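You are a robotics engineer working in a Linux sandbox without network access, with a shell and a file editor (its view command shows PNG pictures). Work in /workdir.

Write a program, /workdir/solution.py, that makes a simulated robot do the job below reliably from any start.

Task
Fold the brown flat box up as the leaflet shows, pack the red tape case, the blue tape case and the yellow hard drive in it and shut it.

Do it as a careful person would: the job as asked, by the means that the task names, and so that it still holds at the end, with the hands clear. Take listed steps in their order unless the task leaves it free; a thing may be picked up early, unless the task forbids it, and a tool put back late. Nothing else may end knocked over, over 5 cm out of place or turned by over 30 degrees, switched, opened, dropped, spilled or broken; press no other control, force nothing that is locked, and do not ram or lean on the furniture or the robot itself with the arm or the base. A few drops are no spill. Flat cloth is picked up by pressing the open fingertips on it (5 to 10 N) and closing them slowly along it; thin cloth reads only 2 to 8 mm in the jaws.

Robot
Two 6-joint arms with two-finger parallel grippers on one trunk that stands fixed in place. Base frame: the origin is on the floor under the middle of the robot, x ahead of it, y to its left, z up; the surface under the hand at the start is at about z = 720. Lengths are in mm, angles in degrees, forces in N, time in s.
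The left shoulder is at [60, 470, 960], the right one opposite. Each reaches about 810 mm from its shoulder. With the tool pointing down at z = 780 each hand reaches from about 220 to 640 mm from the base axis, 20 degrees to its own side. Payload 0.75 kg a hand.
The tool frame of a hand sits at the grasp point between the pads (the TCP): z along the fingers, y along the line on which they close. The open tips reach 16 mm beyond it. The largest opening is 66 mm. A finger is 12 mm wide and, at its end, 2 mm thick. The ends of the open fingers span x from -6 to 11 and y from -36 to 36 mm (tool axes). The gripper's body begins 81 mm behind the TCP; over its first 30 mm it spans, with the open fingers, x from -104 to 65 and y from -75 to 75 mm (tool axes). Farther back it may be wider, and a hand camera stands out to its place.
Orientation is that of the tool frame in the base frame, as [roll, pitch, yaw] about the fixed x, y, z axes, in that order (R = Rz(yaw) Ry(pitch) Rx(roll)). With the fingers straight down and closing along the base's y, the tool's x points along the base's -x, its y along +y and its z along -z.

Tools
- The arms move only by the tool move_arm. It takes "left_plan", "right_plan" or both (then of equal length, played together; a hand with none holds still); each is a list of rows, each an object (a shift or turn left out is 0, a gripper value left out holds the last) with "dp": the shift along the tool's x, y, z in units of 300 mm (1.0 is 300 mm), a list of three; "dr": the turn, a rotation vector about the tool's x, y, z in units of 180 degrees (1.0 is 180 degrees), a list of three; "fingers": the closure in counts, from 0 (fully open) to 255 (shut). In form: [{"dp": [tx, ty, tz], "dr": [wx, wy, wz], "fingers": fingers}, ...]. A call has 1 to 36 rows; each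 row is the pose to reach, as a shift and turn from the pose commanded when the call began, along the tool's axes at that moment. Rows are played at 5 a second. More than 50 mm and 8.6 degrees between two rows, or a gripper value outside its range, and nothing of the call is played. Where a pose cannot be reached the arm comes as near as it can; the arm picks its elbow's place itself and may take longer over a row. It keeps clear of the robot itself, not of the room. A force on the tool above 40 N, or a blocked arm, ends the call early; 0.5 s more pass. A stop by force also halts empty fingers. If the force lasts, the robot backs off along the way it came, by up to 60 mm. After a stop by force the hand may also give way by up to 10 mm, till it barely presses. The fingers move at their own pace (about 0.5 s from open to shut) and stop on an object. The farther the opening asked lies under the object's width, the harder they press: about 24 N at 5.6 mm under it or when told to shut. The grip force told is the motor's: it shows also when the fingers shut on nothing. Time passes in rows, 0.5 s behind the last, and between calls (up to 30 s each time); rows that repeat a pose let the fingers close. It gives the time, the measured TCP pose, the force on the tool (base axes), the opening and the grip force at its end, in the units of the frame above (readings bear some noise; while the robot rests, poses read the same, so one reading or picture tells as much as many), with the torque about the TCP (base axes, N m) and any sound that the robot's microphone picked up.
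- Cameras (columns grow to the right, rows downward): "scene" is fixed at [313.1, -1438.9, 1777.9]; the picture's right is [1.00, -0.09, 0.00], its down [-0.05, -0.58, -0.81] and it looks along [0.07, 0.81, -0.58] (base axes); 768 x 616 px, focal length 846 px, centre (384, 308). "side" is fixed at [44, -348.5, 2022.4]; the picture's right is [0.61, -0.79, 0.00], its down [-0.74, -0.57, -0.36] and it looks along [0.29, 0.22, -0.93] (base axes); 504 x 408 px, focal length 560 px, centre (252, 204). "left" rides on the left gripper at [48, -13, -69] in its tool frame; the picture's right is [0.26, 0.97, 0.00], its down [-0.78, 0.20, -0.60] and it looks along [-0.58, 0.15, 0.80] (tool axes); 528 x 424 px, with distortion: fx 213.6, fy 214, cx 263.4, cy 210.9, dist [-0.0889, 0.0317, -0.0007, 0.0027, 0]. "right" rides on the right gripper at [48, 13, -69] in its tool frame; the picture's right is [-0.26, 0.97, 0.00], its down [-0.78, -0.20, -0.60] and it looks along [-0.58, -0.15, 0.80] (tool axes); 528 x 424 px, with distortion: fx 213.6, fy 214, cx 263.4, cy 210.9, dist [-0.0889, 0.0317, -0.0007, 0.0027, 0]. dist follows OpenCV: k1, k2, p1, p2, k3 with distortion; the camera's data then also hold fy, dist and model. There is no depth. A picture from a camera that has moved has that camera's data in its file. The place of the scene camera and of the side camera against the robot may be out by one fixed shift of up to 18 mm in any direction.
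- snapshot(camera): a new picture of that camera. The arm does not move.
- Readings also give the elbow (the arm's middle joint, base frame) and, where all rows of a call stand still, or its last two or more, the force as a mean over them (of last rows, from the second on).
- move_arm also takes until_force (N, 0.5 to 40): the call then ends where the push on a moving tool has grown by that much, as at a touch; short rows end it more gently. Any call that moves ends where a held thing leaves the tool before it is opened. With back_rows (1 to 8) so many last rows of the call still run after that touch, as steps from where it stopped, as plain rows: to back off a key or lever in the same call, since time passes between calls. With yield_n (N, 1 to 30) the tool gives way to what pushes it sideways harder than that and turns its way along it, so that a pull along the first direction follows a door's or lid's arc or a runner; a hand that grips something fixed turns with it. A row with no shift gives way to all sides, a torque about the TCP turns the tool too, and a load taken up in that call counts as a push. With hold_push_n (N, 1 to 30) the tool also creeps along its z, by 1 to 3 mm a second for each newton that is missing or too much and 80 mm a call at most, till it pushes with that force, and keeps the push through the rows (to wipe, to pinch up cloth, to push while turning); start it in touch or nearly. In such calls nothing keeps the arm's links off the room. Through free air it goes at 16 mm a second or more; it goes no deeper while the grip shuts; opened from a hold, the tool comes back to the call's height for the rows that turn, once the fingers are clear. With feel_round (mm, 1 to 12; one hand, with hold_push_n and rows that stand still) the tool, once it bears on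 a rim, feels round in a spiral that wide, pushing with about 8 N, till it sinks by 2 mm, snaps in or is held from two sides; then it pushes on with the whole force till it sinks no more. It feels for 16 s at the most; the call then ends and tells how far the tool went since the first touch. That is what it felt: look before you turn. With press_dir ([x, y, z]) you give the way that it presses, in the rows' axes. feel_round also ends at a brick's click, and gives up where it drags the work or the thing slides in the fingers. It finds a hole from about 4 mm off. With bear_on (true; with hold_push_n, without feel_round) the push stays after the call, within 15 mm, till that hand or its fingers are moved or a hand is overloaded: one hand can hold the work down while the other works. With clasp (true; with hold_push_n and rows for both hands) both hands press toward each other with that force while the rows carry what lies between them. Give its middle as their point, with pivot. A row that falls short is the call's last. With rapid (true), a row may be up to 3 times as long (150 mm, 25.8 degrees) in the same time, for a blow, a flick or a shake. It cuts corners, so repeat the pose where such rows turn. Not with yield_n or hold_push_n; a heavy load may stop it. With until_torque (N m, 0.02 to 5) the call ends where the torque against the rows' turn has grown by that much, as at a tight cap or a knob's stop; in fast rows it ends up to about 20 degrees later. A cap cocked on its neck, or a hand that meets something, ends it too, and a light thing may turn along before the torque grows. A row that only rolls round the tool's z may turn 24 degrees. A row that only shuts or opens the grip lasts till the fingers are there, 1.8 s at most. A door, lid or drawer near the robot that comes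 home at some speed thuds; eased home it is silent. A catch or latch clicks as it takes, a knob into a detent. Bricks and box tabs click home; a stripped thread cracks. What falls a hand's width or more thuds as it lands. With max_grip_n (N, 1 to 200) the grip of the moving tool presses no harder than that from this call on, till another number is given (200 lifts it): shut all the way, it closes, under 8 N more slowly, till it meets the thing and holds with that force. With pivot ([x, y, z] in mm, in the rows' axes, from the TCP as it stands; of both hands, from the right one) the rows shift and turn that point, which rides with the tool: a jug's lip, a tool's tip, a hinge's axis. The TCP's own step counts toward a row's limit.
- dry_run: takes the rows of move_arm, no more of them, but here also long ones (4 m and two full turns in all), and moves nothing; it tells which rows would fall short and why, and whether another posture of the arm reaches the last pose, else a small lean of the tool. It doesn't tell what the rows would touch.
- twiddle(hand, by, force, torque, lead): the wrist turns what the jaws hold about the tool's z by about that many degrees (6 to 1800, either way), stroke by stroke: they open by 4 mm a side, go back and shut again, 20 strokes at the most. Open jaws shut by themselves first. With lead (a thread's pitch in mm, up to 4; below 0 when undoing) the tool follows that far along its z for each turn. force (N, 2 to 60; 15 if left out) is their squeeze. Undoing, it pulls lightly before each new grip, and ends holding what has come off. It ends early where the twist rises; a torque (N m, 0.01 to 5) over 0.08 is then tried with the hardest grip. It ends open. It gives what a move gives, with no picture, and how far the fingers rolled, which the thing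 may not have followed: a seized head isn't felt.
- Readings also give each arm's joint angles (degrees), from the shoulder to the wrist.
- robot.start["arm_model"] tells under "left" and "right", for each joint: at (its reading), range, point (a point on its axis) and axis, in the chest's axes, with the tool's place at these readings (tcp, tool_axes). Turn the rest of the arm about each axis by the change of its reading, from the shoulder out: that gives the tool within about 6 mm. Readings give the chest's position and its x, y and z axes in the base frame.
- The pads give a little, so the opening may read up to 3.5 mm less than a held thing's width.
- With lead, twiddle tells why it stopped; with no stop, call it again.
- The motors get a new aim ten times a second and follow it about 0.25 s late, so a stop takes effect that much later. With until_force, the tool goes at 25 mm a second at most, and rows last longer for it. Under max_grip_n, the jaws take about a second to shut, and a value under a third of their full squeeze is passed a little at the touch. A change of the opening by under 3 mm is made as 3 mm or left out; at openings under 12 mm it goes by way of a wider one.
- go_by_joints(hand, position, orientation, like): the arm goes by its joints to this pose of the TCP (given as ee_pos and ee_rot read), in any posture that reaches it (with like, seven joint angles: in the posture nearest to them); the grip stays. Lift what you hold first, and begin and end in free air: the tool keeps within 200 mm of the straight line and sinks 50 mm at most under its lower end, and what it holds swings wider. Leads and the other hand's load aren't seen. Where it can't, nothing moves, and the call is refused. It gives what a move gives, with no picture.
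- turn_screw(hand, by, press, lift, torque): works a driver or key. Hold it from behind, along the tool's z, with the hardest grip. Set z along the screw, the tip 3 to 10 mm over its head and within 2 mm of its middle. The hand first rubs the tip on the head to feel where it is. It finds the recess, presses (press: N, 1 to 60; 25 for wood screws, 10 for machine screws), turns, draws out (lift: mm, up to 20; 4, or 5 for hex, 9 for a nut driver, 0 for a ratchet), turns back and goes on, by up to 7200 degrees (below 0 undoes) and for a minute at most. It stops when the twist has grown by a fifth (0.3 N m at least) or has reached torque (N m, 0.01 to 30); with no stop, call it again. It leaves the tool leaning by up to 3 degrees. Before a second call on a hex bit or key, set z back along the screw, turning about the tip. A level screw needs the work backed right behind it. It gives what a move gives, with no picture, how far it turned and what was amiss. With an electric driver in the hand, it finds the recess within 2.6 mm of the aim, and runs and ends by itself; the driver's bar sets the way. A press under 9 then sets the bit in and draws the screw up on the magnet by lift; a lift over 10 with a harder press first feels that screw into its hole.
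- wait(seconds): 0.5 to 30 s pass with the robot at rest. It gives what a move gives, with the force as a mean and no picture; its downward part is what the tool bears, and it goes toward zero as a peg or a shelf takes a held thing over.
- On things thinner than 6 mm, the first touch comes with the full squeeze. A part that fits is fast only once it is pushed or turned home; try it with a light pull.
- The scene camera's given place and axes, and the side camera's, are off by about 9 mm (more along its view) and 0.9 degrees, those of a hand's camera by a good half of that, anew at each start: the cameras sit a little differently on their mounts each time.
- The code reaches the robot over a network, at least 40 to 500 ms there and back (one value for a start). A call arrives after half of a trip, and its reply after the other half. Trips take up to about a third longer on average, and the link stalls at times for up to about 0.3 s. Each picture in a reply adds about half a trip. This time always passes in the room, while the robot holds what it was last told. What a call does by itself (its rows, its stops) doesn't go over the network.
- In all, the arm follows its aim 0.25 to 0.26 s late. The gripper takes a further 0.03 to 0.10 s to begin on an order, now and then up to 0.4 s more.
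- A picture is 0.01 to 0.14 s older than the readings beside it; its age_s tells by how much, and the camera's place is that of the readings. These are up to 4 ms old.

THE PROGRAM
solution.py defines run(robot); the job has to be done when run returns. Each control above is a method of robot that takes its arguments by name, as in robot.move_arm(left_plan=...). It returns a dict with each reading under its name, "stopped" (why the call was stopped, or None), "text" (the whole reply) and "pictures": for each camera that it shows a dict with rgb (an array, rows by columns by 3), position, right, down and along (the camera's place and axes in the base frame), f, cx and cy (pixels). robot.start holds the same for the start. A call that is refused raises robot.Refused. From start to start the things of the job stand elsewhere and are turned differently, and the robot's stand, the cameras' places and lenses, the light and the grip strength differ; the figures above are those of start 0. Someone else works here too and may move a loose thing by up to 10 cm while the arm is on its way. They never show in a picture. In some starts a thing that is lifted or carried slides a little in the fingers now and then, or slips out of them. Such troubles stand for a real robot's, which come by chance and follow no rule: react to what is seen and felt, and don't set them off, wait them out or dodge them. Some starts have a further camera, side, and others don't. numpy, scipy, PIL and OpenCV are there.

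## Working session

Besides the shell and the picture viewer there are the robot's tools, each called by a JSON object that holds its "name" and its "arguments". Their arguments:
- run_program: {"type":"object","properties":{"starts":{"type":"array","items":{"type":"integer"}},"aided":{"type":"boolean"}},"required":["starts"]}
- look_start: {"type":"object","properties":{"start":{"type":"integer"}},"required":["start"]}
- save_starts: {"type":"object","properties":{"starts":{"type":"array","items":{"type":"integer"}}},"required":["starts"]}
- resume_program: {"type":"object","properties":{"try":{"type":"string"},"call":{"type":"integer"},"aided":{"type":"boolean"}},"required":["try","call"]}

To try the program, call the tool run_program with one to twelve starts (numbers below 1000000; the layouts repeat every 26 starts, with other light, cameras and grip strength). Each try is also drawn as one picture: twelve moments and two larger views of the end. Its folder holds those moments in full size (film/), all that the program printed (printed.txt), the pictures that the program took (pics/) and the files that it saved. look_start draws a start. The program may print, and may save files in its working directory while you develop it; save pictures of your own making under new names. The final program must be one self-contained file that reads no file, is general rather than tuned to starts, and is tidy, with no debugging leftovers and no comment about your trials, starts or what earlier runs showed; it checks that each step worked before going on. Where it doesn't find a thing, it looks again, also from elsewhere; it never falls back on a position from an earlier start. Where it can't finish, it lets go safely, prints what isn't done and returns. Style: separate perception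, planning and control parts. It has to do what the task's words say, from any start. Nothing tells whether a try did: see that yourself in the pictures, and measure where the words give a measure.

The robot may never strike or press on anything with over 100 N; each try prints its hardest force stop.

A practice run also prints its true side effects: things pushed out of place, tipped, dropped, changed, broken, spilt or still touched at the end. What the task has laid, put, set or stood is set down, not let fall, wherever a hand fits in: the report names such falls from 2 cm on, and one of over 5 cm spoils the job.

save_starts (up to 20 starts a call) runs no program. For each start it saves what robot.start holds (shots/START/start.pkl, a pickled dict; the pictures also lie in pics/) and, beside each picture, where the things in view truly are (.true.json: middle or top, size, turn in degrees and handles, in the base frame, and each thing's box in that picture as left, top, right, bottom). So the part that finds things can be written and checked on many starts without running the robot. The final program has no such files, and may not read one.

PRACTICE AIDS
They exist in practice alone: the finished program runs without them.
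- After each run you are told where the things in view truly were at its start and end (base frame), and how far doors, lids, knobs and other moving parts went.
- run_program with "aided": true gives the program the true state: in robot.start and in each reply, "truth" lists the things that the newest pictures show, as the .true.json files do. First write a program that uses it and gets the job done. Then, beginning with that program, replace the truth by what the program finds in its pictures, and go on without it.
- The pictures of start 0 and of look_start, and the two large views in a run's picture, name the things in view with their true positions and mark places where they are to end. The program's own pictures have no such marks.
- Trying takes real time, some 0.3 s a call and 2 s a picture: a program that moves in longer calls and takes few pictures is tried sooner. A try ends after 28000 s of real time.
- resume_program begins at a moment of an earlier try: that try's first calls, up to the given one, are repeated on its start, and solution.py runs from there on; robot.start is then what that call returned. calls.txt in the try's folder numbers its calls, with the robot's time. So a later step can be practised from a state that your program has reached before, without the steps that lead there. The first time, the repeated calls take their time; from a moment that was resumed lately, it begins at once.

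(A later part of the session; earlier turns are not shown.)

```bash
cd /workdir; ls; wc -l src/* dev/*.py; cat solution.py
```

```text
dev
pics
runs
shots
solution.py
src
start0
viz
    23 src/00_head.py
   131 src/10_geometry.py
   118 src/20_arms.py
   102 src/30_box.py
   226 src/50_motions.py
   168 src/55_choice.py
   173 src/60_control.py
   132 src/70_hands.py
   144 src/80_fold.py
    52 dev/box.py
     5 dev/build.py
    63 dev/calib.py
    19 dev/cam.py
    27 dev/clear.py
   101 dev/ctl.py
    11 dev/e1.py
    31 dev/e2.py
    26 dev/e3.py
    44 dev/e4.py
    32 dev/e5.py
    23 dev/e6.py
   125 dev/emu.py
    75 dev/exp.py
     8 dev/f1.py
    24 dev/f2.py
    66 dev/fit0.py
    36 dev/fit1.py
    16 dev/fit2.py
    15 dev/fit3.py
    30 dev/fit4.py
    69 dev/harness.py
    61 dev/kin.py
    15 dev/layouts.py
    55 dev/see.py
    49 dev/skills.py
  1231 dev/sol.py
    15 dev/t_find.py
    24 dev/t_leaf.py
    12 dev/t_ortho.py
    20 dev/t_sag.py
     9 dev/t_vary.py
  3606 total
import sys; sys.path.insert(0,'/workdir/dev')
from harness import *
@guard
def run(robot):
    import exp
    old,kw=pickle.load(open('/workdir/runs/007_start17/cal.pkl','rb'))
    hands=setup(robot,{k:a.offset for k,a in old.arm.items()},record=True);rig=hands.rig;rig.calls=34;F=Folder(hands);hands.eyes.look_at_box()
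    F.fold_flap('right side',74,150);F.fold_flap('left side',74,150);save(hands,'sides')
    F.fold_ears();save(hands,'ears')
    rig.verbose=100
    F.close_front();save(hands,'front')
```

```bash
cd /workdir; cat src/00_head.py src/10_geometry.py src/20_arms.py src/30_box.py
```

```text
"""Folds a flat mailer box up, packs three things in it and shuts it, with two soft arms.

The file has five parts: models (geometry, arms, box), perception, planning, control, and the job.
Lengths are in mm, angles in degrees, forces in N.
"""
import itertools
from dataclasses import dataclass, field, replace
from typing import NamedTuple

import cv2
import numpy as np
from scipy.ndimage import map_coordinates
from scipy.optimize import least_squares
from scipy.spatial import cKDTree
from scipy.spatial.transform import Rotation


class Mishap(Exception):
    """A step did not go as planned; it may be tried again after a fresh look."""


class Stuck(Exception):
    """The job cannot go on."""
# ======================================================================================================
# Models: geometry
# ======================================================================================================

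TABLE = 720.0
UP = np.array([0.0, 0.0, 1.0])


def sin(angle):
    return np.sin(np.radians(angle))


def cos(angle):
    return np.cos(np.radians(angle))


def atan2(y, x):
    return np.degrees(np.arctan2(y, x))


def wrap(angle, period=360.0):
    return (angle + period / 2) % period - period / 2


def heading(angle):
    return np.array([cos(angle), sin(angle)])


def unit(v):
    return np.asarray(v, float) / np.linalg.norm(v)


def rx(a):
    c, s = cos(a), sin(a)
    return np.array([[1, 0, 0], [0, c, -s], [0, s, c]])


def ry(a):
    c, s = cos(a), sin(a)
    return np.array([[c, 0, s], [0, 1, 0], [-s, 0, c]])


def rz(a):
    c, s = cos(a), sin(a)
    return np.array([[c, -s, 0], [s, c, 0], [0, 0, 1]])


def rotvec(R):
    return np.degrees(Rotation.from_matrix(R).as_rotvec())


def from_rotvec(v):
    return cv2.Rodrigues(np.radians(np.asarray(v, float)))[0]


def axes(z, y):
    """The rotation with this z axis and a y axis as near as can be to y."""
    z = unit(z)
    y = unit(y - z * (z @ y))
    return np.column_stack([np.cross(y, z), y, z])


def pose(p=(0, 0, 0), R=None):
    T = np.eye(4)
    T[:3, 3] = p
    if R is not None:
        T[:3, :3] = R
    return T


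def inv(T):
    return pose(-T[:3, :3].T @ T[:3, 3], T[:3, :3].T)


def apply(T, points):
    return np.asarray(points, float) @ T[:3, :3].T + T[:3, 3]


def shift_of(x):
    """The pose for six numbers: a shift and a rotation vector."""
    return pose(x[:3], from_rotvec(x[3:6]))


def numbers_of(T):
    return np.concatenate([T[:3, 3], rotvec(T[:3, :3])])


def blend(A, B, t):
    return pose(A[:3, 3] + (B[:3, 3] - A[:3, 3]) * t, A[:3, :3] @ from_rotvec(rotvec(A[:3, :3].T @ B[:3, :3]) * t))


def apart(A, B):
    """Distance and angle between two poses."""
    cosine = (np.sum(A[:3, :3] * B[:3, :3]) - 1) / 2
    return np.linalg.norm(A[:3, 3] - B[:3, 3]), np.degrees(np.arccos(np.clip(cosine, -1, 1)))


def raised(T, height):
    return pose(UP * height) @ T


def lying(place, z=TABLE):
    """The pose of something that lies level at a place (x, y, yaw)."""
    return pose([place[0], place[1], z], rz(place[2]))


def place_of(T):
    return np.array([T[0, 3], T[1, 3], atan2(T[1, 0], T[0, 0])])


def grid(xs, ys, zs):
    return np.array(list(itertools.product(xs, ys, zs)), float)


def inside(polygon, points):
    x, y = points[..., 0], points[..., 1]
    hit = np.zeros(x.shape, bool)
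    for (x0, y0), (x1, y1) in zip(polygon, np.roll(polygon, -1, 0)):
        if y0 != y1:
            hit ^= ((y0 > y) != (y1 > y)) & (x < x0 + (y - y0) * (x1 - x0) / (y1 - y0))
    return hit


class Block(NamedTuple):
    """A cuboid: the pose of its middle and its half sizes."""
    pose: np.ndarray
    half: np.ndarray

    def distance(self, points):
        d = np.abs((points - self.pose[:3, 3]) @ self.pose[:3, :3]) - self.half
        return np.linalg.norm(np.maximum(d, 0), axis=-1) + np.minimum(d.max(-1), 0)
# ======================================================================================================
# Models: the arms
# ======================================================================================================

SIDES = ("left", "right")
OTHER = {"left": "right", "right": "left"}
MIRROR = {"left": -1.0, "right": 1.0}
SHOULDER = {side: np.array([60.0, -470.0 * MIRROR[side], 960.0]) for side in SIDES}
UPPER_ARM = np.array([60.0, 0.0, 300.0])
FOREARM, HAND = 300.0, 199.8
JOINT_RANGE = np.array([[-175, 175], [-104, 70], [2, 178], [-175, 175], [-105, 126], [-175, 175]], float)
STAND = Block(pose([-30, 0, 800]), np.array([212.0, 660.0, 32.0]))
OPEN = 66.0
TIP = np.array([2.5, 0.0, 16.0])        # midway between the fingertips, in the tool frame
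DOWN = np.diag([-1.0, 1.0, -1.0])


def chain(side, q):
    """Elbow, wrist and tool pose at these joint angles."""
    m = MIRROR[side]
    R = rz(m * q[0]) @ ry(q[1])
    elbow = SHOULDER[side] + R @ UPPER_ARM
    R = R @ ry(q[2])
    wrist = elbow + R[:, 2] * FOREARM
    R = R @ rz(m * q[3]) @ ry(q[4]) @ rz(m * q[5])
    return elbow, wrist, pose(wrist + R[:, 2] * HAND, R)


def tool_pose(side, q):
    return chain(side, q)[2]


def joints_for(side, T, near=None):
    """Joint angles for a tool pose, with the elbow up and the wrist nearest to 'near'; None out of reach."""
    m = MIRROR[side]
    wrist = T[:3, 3] - T[:3, 2] * HAND - SHOULDER[side]
    upper, crook = np.linalg.norm(UPPER_ARM), atan2(UPPER_ARM[0], UPPER_ARM[2])
    c = (wrist @ wrist - upper ** 2 - FOREARM ** 2) / (2 * upper * FOREARM)
    if abs(c) > 1:
        return None
    bend = np.degrees(np.arccos(c))
    q1 = atan2(wrist[1], wrist[0])
    q2 = atan2(np.hypot(wrist[0], wrist[1]), wrist[2]) - atan2(FOREARM * sin(bend), upper + FOREARM * c) - crook
    q3 = bend + crook
    M = (rz(q1) @ ry(q2 + q3)).T @ T[:3, :3]
    q4, q5, q6 = atan2(M[1, 2], M[0, 2]), np.degrees(np.arccos(np.clip(M[2, 2], -1, 1))), atan2(M[2, 1], -M[2, 0])
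    q = np.array([m * q1, q2, q3, m * q4, q5, m * q6])
    if near is None:
        return q
    flipped = q * [1, 1, 1, 1, -1, 1] + [0, 0, 0, 180, 0, 180]
    return near + min((wrap(q - near), wrap(flipped - near)), key=lambda step: np.abs(step).sum())


def jacobian(side, q, point):
    """How far a point of the tool moves for a degree of each joint."""
    here = apply(tool_pose(side, q), point)
    return np.array([apply(tool_pose(side, q + step), point) - here for step in np.eye(6) * 1e-3]).T * 1e3


def tips_at(point, R):
    """The tool pose that has the middle between its fingertips at this point."""
    return pose(np.asarray(point, float) - R @ TIP, R)


def finger_outline(back):
    """Extent of a finger so far behind its tip: from and to along x, inner and outer face along y."""
    depths = [0, 66, 72, 88]
    return (np.interp(back, depths, [-3.5, -27, -19, -19]), np.interp(back, depths, [8.5, 29, 19, 19]),
            0.078 * back, min(1.6 + 0.42 * back, 26.0))


def _finger_skin():
    points = []
    for back in (0, 10, 22, 36, 52, 66, 88):
        low, high, inner, outer = finger_outline(back)
        points.append(grid((low, high), (inner, outer), [TIP[2] - back]))
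    return np.vstack(points)


def _palm_skin(side):
    camera = grid((-13, 13), (-13, 13), (-10, 12)) + [52, 13 * MIRROR[side], -76]
    return np.vstack([grid((-20, 20), np.linspace(-75, 75, 7), (-73, -100)), grid((-40, 28), (-24, 24), (-90, -135)),
                      grid((-65, -85, -105), (-23, 0, 23), (-100, -140)), grid([-116], (-23, 23), (-112, -125)),
                      grid((-28, 28), (-28, 28), (-165, -200, -225)), camera])


FINGER_SKIN = _finger_skin()
PALM_SKIN = {side: _palm_skin(side) for side in SIDES}
LINK_RADIUS = 38.0


class ArmShape(NamedTuple):
    """Points on the skin of the fingers and of the palm, and points along the middle of the links."""
    fingers: np.ndarray
    palm: np.ndarray
    links: np.ndarray

    @classmethod
    def at(cls, side, q, gap):
        elbow, wrist, T = chain(side, q)
        finger = FINGER_SKIN + [0, gap / 2, 0]
        links = np.vstack([np.linspace(SHOULDER[side], elbow, 7)[2:], np.linspace(elbow, wrist, 9)[1:]])
        return cls(apply(T, np.vstack([finger, finger * [1, -1, 1]])), apply(T, PALM_SKIN[side]), links)

    @classmethod
    def joined(cls, shapes):
        return cls(*(np.vstack(part) for part in zip(*shapes)))

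    @property
    def hand(self):
        return np.vstack([self.fingers, self.palm])

    def distance_to_block(self, block):
        return min(block.distance(self.hand).min(), block.distance(self.links).min() - LINK_RADIUS)

    def distance_to_arm(self, other):
        parts = lambda shape: ((shape.hand, 2.0), (shape.links, LINK_RADIUS))
        return min(cKDTree(a).query(b)[0].min() - ra - rb for a, ra in parts(self) for b, rb in parts(other))
# ======================================================================================================
# Models: the box and the scene
# ======================================================================================================

CARD = 3.0


class Panel(NamedTuple):
    """A panel of the blank, in the box's frame: origin under the floor's middle, y toward the lid."""
    parent: str
    hinge: tuple            # a point of its crease
    axis: tuple             # folding up turns it about this direction
    outline: np.ndarray     # anticlockwise, as it lies in the flat blank


def _panels():
    mirrored = lambda half: [(-x, y) for x, y in reversed(half)]
    whole = lambda half: np.array(half + mirrored(half), float)
    panels = {
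        "floor": Panel("", (0, 0), (1, 0), whole([(101.5, -76.5), (101.5, 76.5)])),
        "front": Panel("floor", (0, -76.5), (-1, 0), whole([(102.8, -119.4), (102.8, -76.5)])),
        "top": Panel("front", (0, -119.4), (-1, 0), whole([(99.1, -126.3), (99.5, -119.4)])),
        "inner": Panel("top", (0, -126.3), (-1, 0), whole([(39.5, -167), (40, -169.9), (73, -169.9), (73.5, -167),
                                                           (96.3, -167), (99.1, -126.3)])),
        "back": Panel("floor", (0, 76.5), (1, 0), whole([(102.8, 76.5), (102.8, 119.6)])),
        "lid": Panel("back", (0, 119.6), (1, 0), whole([(97, 119.6), (97, 262.5)])),
        "tuck": Panel("lid", (0, 262.5), (1, 0), whole([(92.5, 262.5), (81, 299.2)])),
    }
    side = [(101.5, -73.2), (145, -73.2), (145, 73.2), (101.5, 73.2)]
    front_ear = [(105, -73.2), (105, -128.7), (132.8, -128.7), (143.1, -109), (143.1, -73.2)]
    back_ear = [(105, 73.2), (143.1, 73.2), (143.1, 104.7), (133.2, 124.7), (105, 124.7)]
    wing = [(97, 125.5), (104.5, 127.6), (111.2, 131.8), (117.6, 138.6), (123.3, 147.1), (128.4, 156),
            (132.6, 165.6), (132.6, 244.1), (97, 257.8)]
    for sign, name in ((1, "right"), (-1, "left")):
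        own = lambda half: np.array(half if sign > 0 else mirrored(half), float)
        panels[name + " side"] = Panel("floor", (sign * 101.5, 0), (0, -sign), own(side))
        panels[name + " front ear"] = Panel(name + " side", (0, -73.2), (-1, 0), own(front_ear))
        panels[name + " back ear"] = Panel(name + " side", (0, 73.2), (1, 0), own(back_ear))
        panels[name + " wing"] = Panel("lid", (sign * 97, 0), (0, -sign), own(wing))
    return panels


PANELS = _panels()
CREASES = [name for name in PANELS if name != "floor"]
EARS = [name for name in PANELS if name.endswith("ear")]
WALL = 44.5                 # height of the standing walls


def crease_frame(name, along=0.0):
    """A frame under a crease of the flat blank: x out over the flap, y along the crease, z up."""
    panel = PANELS[name]
    y = -np.array([*panel.axis, 0.0])
    return pose(np.array([*panel.hinge, 0.0]) + np.abs(y) * along, np.column_stack([np.cross(y, UP), y, UP]))


def flap_length(name):
    frame = crease_frame(name)
    return ((PANELS[name].outline - frame[:2, 3]) @ frame[:2, 0]).max()


def panel_poses(angles):
    """For each panel, the move that takes it from the flat blank to where it is folded."""
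    poses = {"floor": np.eye(4)}
    for name in CREASES:
        panel = PANELS[name]
        point = np.array([*panel.hinge, CARD / 2])
        R = from_rotvec(np.array([*panel.axis, 0.0]) * angles[name])
        poses[name] = poses[panel.parent] @ pose(point - R @ point, R)
    return poses


ITEM_SIZES = {"red tape case": (79.0, 54.0, 16.0), "blue tape case": (79.0, 54.0, 16.0),
              "yellow hard drive": (90.0, 48.0, 16.0)}
BOARD_SIZE = np.array([140.0, 260.0, 12.0])


def item_block(name, foot):
    """The block of an item, from the pose of the middle of its underside."""
    half = np.array(ITEM_SIZES[name]) / 2
    return Block(foot @ pose(UP * half[2]), half)


@dataclass
class Scene:
    """What is known of the things on the table."""
    box: np.ndarray = field(default_factory=lambda: np.eye(4))
    angles: dict = field(default_factory=lambda: dict.fromkeys(CREASES, 0.0))
    items: dict = field(default_factory=dict)       # name: pose of the middle of its underside
    packed: list = field(default_factory=list)
    bystanders: dict = field(default_factory=dict)  # name: block of something that has to stay where it is

    def panel_blocks(self):
        blocks = {}
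        for name, T in panel_poses(self.angles).items():
            low, high = PANELS[name].outline.min(0), PANELS[name].outline.max(0)
            blocks[name] = Block(self.box @ T @ pose([*(low + high) / 2, CARD / 2]),
                                 np.array([*(high - low) / 2, CARD / 2]))
        return blocks

    def obstacles(self, but=None):
        loose = [item_block(name, T) for name, T in self.items.items() if name not in self.packed and name != but]
        return [*self.bystanders.values(), *loose]
```

```bash
cd /workdir; cat src/50_motions.py src/55_choice.py
```

```text
# ======================================================================================================
# Planning: the motions of the hands, in the frame of the thing they work on
# ======================================================================================================

NO_PUSH = np.zeros(3)
HOVER = 55.0


class Key(NamedTuple):
    """A moment of a motion: the tool's pose, its opening, and the force that the tip at tool y = 'at' exerts."""
    pose: np.ndarray
    gap: float
    push: np.ndarray = NO_PUSH
    at: float = 0.0

    def moved(self, T):
        return self._replace(pose=T @ self.pose, push=T[:3, :3] @ self.push)

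    def above(self, height):
        return self._replace(pose=raised(self.pose, height), push=NO_PUSH)

    def pressing(self, force):
        return self._replace(push=-UP * force)

    def toward(self, other, t):
        return Key(blend(self.pose, other.pose, t), *(a + (b - a) * t for a, b in zip(self[1:], other[1:])))


class Plan(NamedTuple):
    """One way to do a step: the hand, the keys it passes (the first is where it hovers), and what made them."""
    side: str
    keys: list
    cost: float = 0.0
    style: object = None


class Jaws(NamedTuple):
    """Open jaws across a crease. Points are (out, up) from the crease; a positive tilt leans the hand inward."""
    crease: np.ndarray
    flip: int
    lean: float

    def inner_at(self, point, tilt, gap, push=(0, 0)):
        across = np.array([cos(tilt), 0, sin(tilt)])
        middle = np.array([point[0], 0, point[1] + 6 * abs(sin(self.lean))]) + across * gap / 2
        R = axes([sin(tilt), 0, -cos(tilt)], across * self.flip) @ ry(self.lean * self.flip)
        return Key(tips_at(middle, R), gap, np.array([push[0], 0.0, push[1]]), -self.flip * gap / 2).moved(self.crease)

    def outer_at(self, point, tilt, gap, push=(0, 0)):
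        return self.inner_at(np.subtract(point, gap * heading(tilt)), tilt, gap, push)._replace(at=self.flip * gap / 2)

    def between(self, inner, outer, press=0.0):
        span = np.subtract(outer, inner)
        return self.inner_at(inner, atan2(span[1], span[0]), np.linalg.norm(span), (0, -press))


def jaw_styles(crease, alongs, leans=(0, 15, -15)):
    """The ways to set jaws across a crease, each with its cost; the first place along it is the best."""
    for along, flip, lean in itertools.product(alongs, (1, -1), leans):
        yield Jaws(crease_frame(crease, along), flip, lean), abs(along - alongs[0]) / 15 + abs(lean) / 3


def on_flap(radius, angle):
    """A point of a flap's outer face."""
    return np.array([0, CARD / 2]) + radius * heading(angle) + CARD / 2 * heading(angle - 90)


# ---- one flap, one hand: the inner fingertip holds the box down and the outer one turns the flap

PRESS = 22.0
FLAT = 10.0         # up to this angle a flap's edge has to be pinched at the very tip
MOST_TILT = 49.0
FLAP_PLACES = {"side": (0, 30, -30), "wing": (205,), "tuck": (0, 40, -40)}


def flap_start(jaws, length, rest):
    """Jaws round a flap: one tip inside the crease, the other at the table beyond the flap's edge."""
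    outer = on_flap(length, rest)[0] + 5
    return jaws.between((max(outer - 64, -length), CARD), (outer, 0 if rest <= FLAT else 2))


def flap_roll(jaws, length, rest, gap, end):
    """The hand rolls about the inner tip and closes, so that the flap's edge keeps its place on the outer finger.

    'gap' is the opening at which that finger meets the edge. Gives the keys of the roll by the flap's angle, and the
    keys that open the jaws again.
    """
    inner = np.array([on_flap(length, rest)[0] - gap, CARD])
    first = length * sin(rest) - 2 * (rest > FLAT)
    keys, tilt = {}, 0.0
    for angle in np.arange(rest, (46 if rest <= FLAT else end) + 1, 5.0):
        span = on_flap(length, angle) - inner
        depth = np.interp(angle, [rest, rest + 50], [first, min(first, -0.75 * inner[0], 0.35 * length)])
        sticking = atan2(span[1], span[0]) - np.degrees(np.arcsin(min(depth / np.linalg.norm(span), 1)))
        if sticking > MOST_TILT and angle < 108:
            break
        tilt = min(max(sticking, tilt), MOST_TILT) if keys else sticking
        gap, normal = span @ heading(tilt) - 0.078 * (span @ heading(tilt + 90)), heading(angle - 90)
        if angle - tilt > 80:
            gap = max(gap, (on_flap(0, angle) - inner) @ normal / (heading(tilt) @ normal))
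        keys[angle] = jaws.inner_at(inner, tilt, gap, (0, -PRESS))
    opening = [jaws.inner_at(inner, tilt, wider, (0, -8)) for wider in np.linspace(gap, OPEN, int(OPEN - gap) // 7 + 2)]
    return keys, opening


def flap_plans(name, rest, end):
    length = flap_length(name)
    for jaws, cost in jaw_styles(name, FLAP_PLACES[name.split()[-1]]):
        start = flap_start(jaws, length, rest)
        roll, opening = flap_roll(jaws, length, rest, start.gap - 5, end)
        keys = [start.above(HOVER), start, *list(roll.values())[::-5][::-1], opening[-1].above(HOVER)]
        yield from (Plan(side, keys, cost, jaws) for side in SIDES)


# ---- shut fingers as a stick: to hold the box down, to drag it, to turn the ears in

def stick_styles(tilts, spins=(0, 90, 180, 270), bearings=range(0, 360, 45)):
    """Orientations of a shut hand that leans by a tilt toward a bearing, each with its cost."""
    for tilt in tilts:
        for bearing, spin in itertools.product(bearings if tilt else (0, 45), spins):
            yield rz(bearing) @ ry(tilt) @ DOWN @ rz(spin), tilt / 10


def stick_on(point, R):
    """A shut hand whose tip just touches this point of a level face."""
    return Key(tips_at(np.asarray(point, float) + UP * 6 * abs(R[2, 0]), R), 0.0)


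def hold_plans(side, points, tilts=(0, 20, 35)):
    for rank, point in enumerate(points):
        for R, cost in stick_styles(tilts):
            key = stick_on(point, R)
            yield Plan(side, [key.above(HOVER + 15), key], cost + rank)


def ear_way(name, R, angles):
    """A stick's way round an ear's crease, from outside the side wall into the box."""
    across, along = -1 if "left" in name else 1, -1 if "front" in name else 1
    corner, slant = np.array([101.5 * across, 73.2 * along, 40]), R[:, 2] / -R[2, 2]
    return [Key(tips_at(corner + 41 * np.array([-across * sin(a), along * cos(a), 0]) + 18 * slant, R), 0.0)
            for a in angles]


def ear_start(rest):
    return min(rest - 45, -10)


def ear_plans(name, rest, side):
    for R, cost in stick_styles((0, 15, 28)):
        keys = ear_way(name, R, np.linspace(ear_start(rest), 135, 5))
        yield Plan(side, [keys[0].above(HOVER)] + keys + [keys[2].above(HOVER)], cost, R)


# ---- the front: wall, wall top and inner wall roll over the ears

FRONT_TILT = -30.0


def on_inner_wall(front, top, radius, out=CARD / 2):
    """A point of the inner wall's outer face; 'top' is the bend of both creases of the wall top together."""
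    return (np.array([0, CARD / 2]) + 42.9 * heading(front) + 6.9 * heading(front + top / 2)
            + radius * heading(front + top) + out * heading(front + top - 90))


def front_first_stroke(jaws):
    """The lower tip pushes against the edge of the flat inner wall and carries it up."""
    key = lambda point, push=(0, 0): jaws.outer_at(point, FRONT_TILT, OPEN, push)
    edge = lambda top, off=0.0: on_inner_wall(0, top, 39.7 + off, 0.7)
    return ([key(edge(0, 8)), key(edge(0, 8), (0, -4)), key(edge(0), (-12, -3))]
            + [key(edge(a), -9 * heading(a) + (1 + a / 22) * heading(a + 90)) for a in range(10, 71, 10)]
            + [key(edge(50, 1), -6 * heading(50)), key(edge(30, 1), -3 * heading(30)), key(edge(25, 15)),
               key((102, 7))])


def front_second_stroke(jaws):
    """The lower tip gets under the raised inner wall and bends it over, so that the wall top keeps its creases."""
    key = lambda point, push=(0, 0): jaws.outer_at(point, FRONT_TILT, OPEN, push)
    bends = ((5, 45), (12, 65), (18, 85), (20, 105), (20, 125))
    return ([key((102, 7)), key((84, 9))]
            + [key(on_inner_wall(f, a, 33), (2 + a / 25) * heading(f + a + 90)) for f, a in bends]
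            + [key((45, 50), (-3, 0)), key((80, 45)), key((80, 7))])


def front_roll(jaws):
    """The lower tip raises the front wall, and the upper one rolls the inner wall over it."""
    keys = [jaws.outer_at((80, 7), FRONT_TILT, OPEN), jaws.outer_at((58, 2.5), FRONT_TILT, OPEN),
            jaws.outer_at((45, 2.5), FRONT_TILT, OPEN, (-3, 0))]
    for front, tilt in ((30, -33), (50, -40), (70, -48), (92, -55)):
        keys.append(jaws.outer_at(on_flap(38, front), tilt, OPEN, (2.2 + front / 10) * heading(front + 90)))
    for top, tilt, push in ((70, -55, (-11, 0)), (90, -48, (-10, -8)), (110, -40, (-8, -11)), (130, -32, (-6, -13)),
                            (155, -25, (-4, -13))):
        point = on_inner_wall(90, top, 22)
        keys.append(jaws.inner_at(point, tilt, (0.5 - point[0]) / cos(tilt), push)._replace(at=0.0))
    return keys


def front_squeeze(jaws):
    """Upright jaws astride the rolled front; closing them brings the inner wall home."""
    return [jaws.inner_at((-45, 12), 3, 56)] + [jaws.inner_at((2 - gap, 6 + gap / 9), 3, gap)
                                                for gap in np.linspace(56, 6, 8)[1:]]


def front_plans(side):
    for jaws, cost in jaw_styles("front", (25, 0, -25)):
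        keys = front_first_stroke(jaws)[:10:4] + front_second_stroke(jaws)[6:7] + front_roll(jaws)[2::2]
        yield Plan(side, [keys[0].above(HOVER + 15)] + keys, cost, jaws)


def squeeze_plans(side, alongs):
    for jaws, cost in jaw_styles("front", alongs, (0, 15, -15, 28, -28)):
        keys = front_squeeze(jaws)
        yield Plan(side, [keys[0].above(HOVER + 15), keys[0], keys[-1]], cost, jaws)


# ---- a standing wall as a handle

def wall_grip(jaws, angle):
    return jaws.outer_at(on_flap(24, angle) + 11 * heading(angle - 90), angle - 90, 25)


def wall_grip_plans(scene):
    for name in ("right side", "left side"):
        if scene.angles[name] > 65:
            for jaws, cost in jaw_styles(name, (0, 35, -35), (0, 20, -20)):
                key = wall_grip(jaws, scene.angles[name])
                yield from (Plan(side, [key.above(HOVER), key], cost) for side in SIDES)
# ======================================================================================================
# Planning: choosing among motions, finding a place for the box, routes through the air
# ======================================================================================================

COMFORT = 15.0      # more room than this is no better
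PARK = {side: pose([300, -400 * MIRROR[side], 1000], DOWN) for side in SIDES}


class Choice(NamedTuple):
    plan: Plan
    room: float         # the least margin to any limit; below zero the plan cannot be used
    score: float
    joints: list
    shape: ArmShape


def joint_way(side, poses):
    """The joint angles along some tool poses, without a jump of the wrist; None if one is out of reach."""
    way = []
    for T in poses:
        q = joints_for(side, T, way[-1] if way else None)
        if q is None:
            return None
        if not way and abs(q[3]) > 100:
            q = wrap(q * [1, 1, 1, 1, -1, 1] + [0, 0, 0, 180, 0, 180])
        way.append(q)
    return np.array(way)


def joint_room(way):
    """The margin to the joints' ends, to a stretched elbow and to a straight wrist."""
    ends = min((way - JOINT_RANGE[:, 0]).min(), (JOINT_RANGE[:, 1] - way).min())
    wrist = (way[:, 4] * np.sign(way[0, 4])).min()
    return min(2 * (ends - 6), way[:, 2].min() - 34, wrist - 12)


def air_room(shape, scene, but=None):
    """The margin of an arm to the robot's stand and to the things beside the box."""
    return min([shape.distance_to_block(STAND) - 15] + [shape.distance_to_block(b) - 6 for b in scene.obstacles(but)])


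def rate(plan, scene, frame, but=None):
    way = joint_way(plan.side, [frame @ key.pose for key in plan.keys])
    room = -50.0 if way is None else joint_room(way)
    if room < 0:
        return Choice(plan, room, room - 100, None, None)
    shape = ArmShape.joined([ArmShape.at(plan.side, q, key.gap) for q, key in zip(way, plan.keys)])
    room = min(room, air_room(shape, scene, but), 2 * (shape.palm[:, 2].min() - TABLE - 8))
    return Choice(plan, room, min(room, COMFORT) - plan.cost - 100 * (room < 0), way, shape)


def ranked(plans, scene, frame=None, but=None, keep=1):
    """The best few of some plans, whose keys are in this frame (else in the box's)."""
    frame, best = scene.box if frame is None else frame, []
    for plan in sorted(plans, key=lambda plan: plan.cost):
        if len(best) == keep and best[-1].score >= COMFORT - plan.cost:
            break
        best = sorted(best + [rate(plan, scene, frame, but)], key=lambda choice: -choice.score)[:keep]
    return best


def beside(choice, other):
    """The same choice, rated also by its margin to the other arm's shape."""
    room = min(choice.room, choice.shape.distance_to_arm(other) - 18)
    return choice._replace(room=room, score=min(room, COMFORT) - choice.plan.cost - 100 * (room < 0))


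class Step(NamedTuple):
    """The plans for the working hand and, if one is needed, for the hand that holds the box meanwhile."""
    work: list
    hold: list = ()

    def choose(self, scene):
        """The best work and hold, and the room they leave; the hold is None in a step for one hand."""
        works = ranked(self.work, scene, keep=12 if self.hold else 1)
        if not self.hold or works[0].room < 0:
            return works[0], None, works[0].room
        holds = ranked(self.hold, scene, keep=24)
        if holds[0].room < 0:
            return works[0], holds[0], holds[0].room
        best = None
        pairs = [(w, h) for w in works for h in holds if min(w.room, h.room) >= 0]
        for work, hold in sorted(pairs, key=lambda pair: -pair[0].score - pair[1].score):
            if best and best[0].score + best[1].score >= work.score + hold.score:
                break
            work = beside(work, hold.shape)
            if not best or work.score + hold.score > best[0].score + best[1].score:
                best = work, hold
        return *best, min(best[0].room, best[1].room)


def box_room(scene, place):
    """The margin of the box, were it at this place, to the table's edge and to the things round it."""
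    poses = panel_poses(scene.angles)
    rim = [apply(poses[name], np.column_stack([points, np.zeros(len(points))]))
           for name, panel in PANELS.items()
           for points in [np.linspace(panel.outline, np.roll(panel.outline, -1, 0), 5).reshape(-1, 2)]]
    points = apply(lying(place), np.vstack(rim))
    return min([points[:, 0].min() - 195] + [block.distance(points).min() for block in scene.obstacles()])


def places_for_box(scene, turns):
    """Places to which the box can be slid in a straight line, the nearest first, each with its cost."""
    here = place_of(scene.box)
    needed = min(box_room(scene, here) - 2, 14.0)
    shifts = grid(range(-180, 121, 20), range(-140, 261, 20), turns)
    costs = np.linalg.norm(shifts * [1, 1, 2.5], axis=1) / 25
    for i in np.argsort(costs)[1:]:
        place = here + shifts[i]
        if 320 < place[0] < 520 and abs(wrap(place[2] - 180)) < 40 and all(
                box_room(scene, here + shifts[i] * t) > needed for t in (1, 0.66, 0.33)):
            yield place, costs[i]


def route(side, start, goal, gap, scene, other, but=None):
    """Joint angles to pass on the way from start to goal, keeping clear of all things; the last is the goal."""
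    panels = list(scene.panel_blocks().values())

    def room_at(q):
        shape = ArmShape.at(side, q, gap)
        return min(air_room(shape, scene, but), shape.distance_to_arm(other) - 15, shape.hand[:, 2].min() - TABLE - 12,
                   min(block.distance(shape.hand).min() for block in panels) - 8)

    def room_along(way):
        legs = [np.linspace(a, b, int(np.abs((b - a) / [3, 3, 3, 8, 8, 12]).max()) + 3)[1:-1]
                for a, b in zip([start] + way, way)]
        return min(room_at(q) for q in [*np.vstack(legs), *way[:-1]])

    def lifted(q, height):
        over = joints_for(side, raised(tool_pose(side, q), height), q)
        return q - [0, height / 8, 0, 0, 0, 0] if over is None or joint_room(over[None]) < -5 else over

    ways = [[goal]]
    for height in (60, 140):
        ways += [[lifted(start, height), goal], [lifted(goal, height), goal],
                 [lifted(start, height), lifted(goal, height), goal]]
    ways.append([lifted(start, 100), joints_for(side, PARK[side]), lifted(goal, 100), goal])
    enough, rated = min(room_at(start), room_at(goal), 10.0) - 3, []
    for way in ways:
        rated.append((room_along(way), way))
        if rated[-1][0] >= enough:
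            return way
    room, way = max(rated, key=lambda pair: pair[0])
    if room < min(enough, -5):
        raise Mishap(f"no free way for the {side} hand")
    return way


def better_place(scene, steps, handle, turns):
    """A place for the box with more room for these steps, within reach of the hand that slides it; or None."""
    def room_at(box, needed):
        there, least = replace(scene, box=box), COMFORT
        for step in steps:
            least = min(least, step.choose(there)[2])
            if least <= needed:
                break
        return least

    best, best_score = None, room_at(scene.box, -np.inf)
    best_score += 2 if best_score >= 0 else -30
    for place, cost in places_for_box(scene, turns):
        if COMFORT - 3 - cost <= best_score:
            break
        if rate(handle, replace(scene, box=lying(place)), lying(place)).room >= 0:
            room = min(room_at(lying(place), max(best_score + cost, 0)), COMFORT - 3)
            if room > 0 and room - cost > best_score:
                best, best_score = place, room - cost
    return best
```

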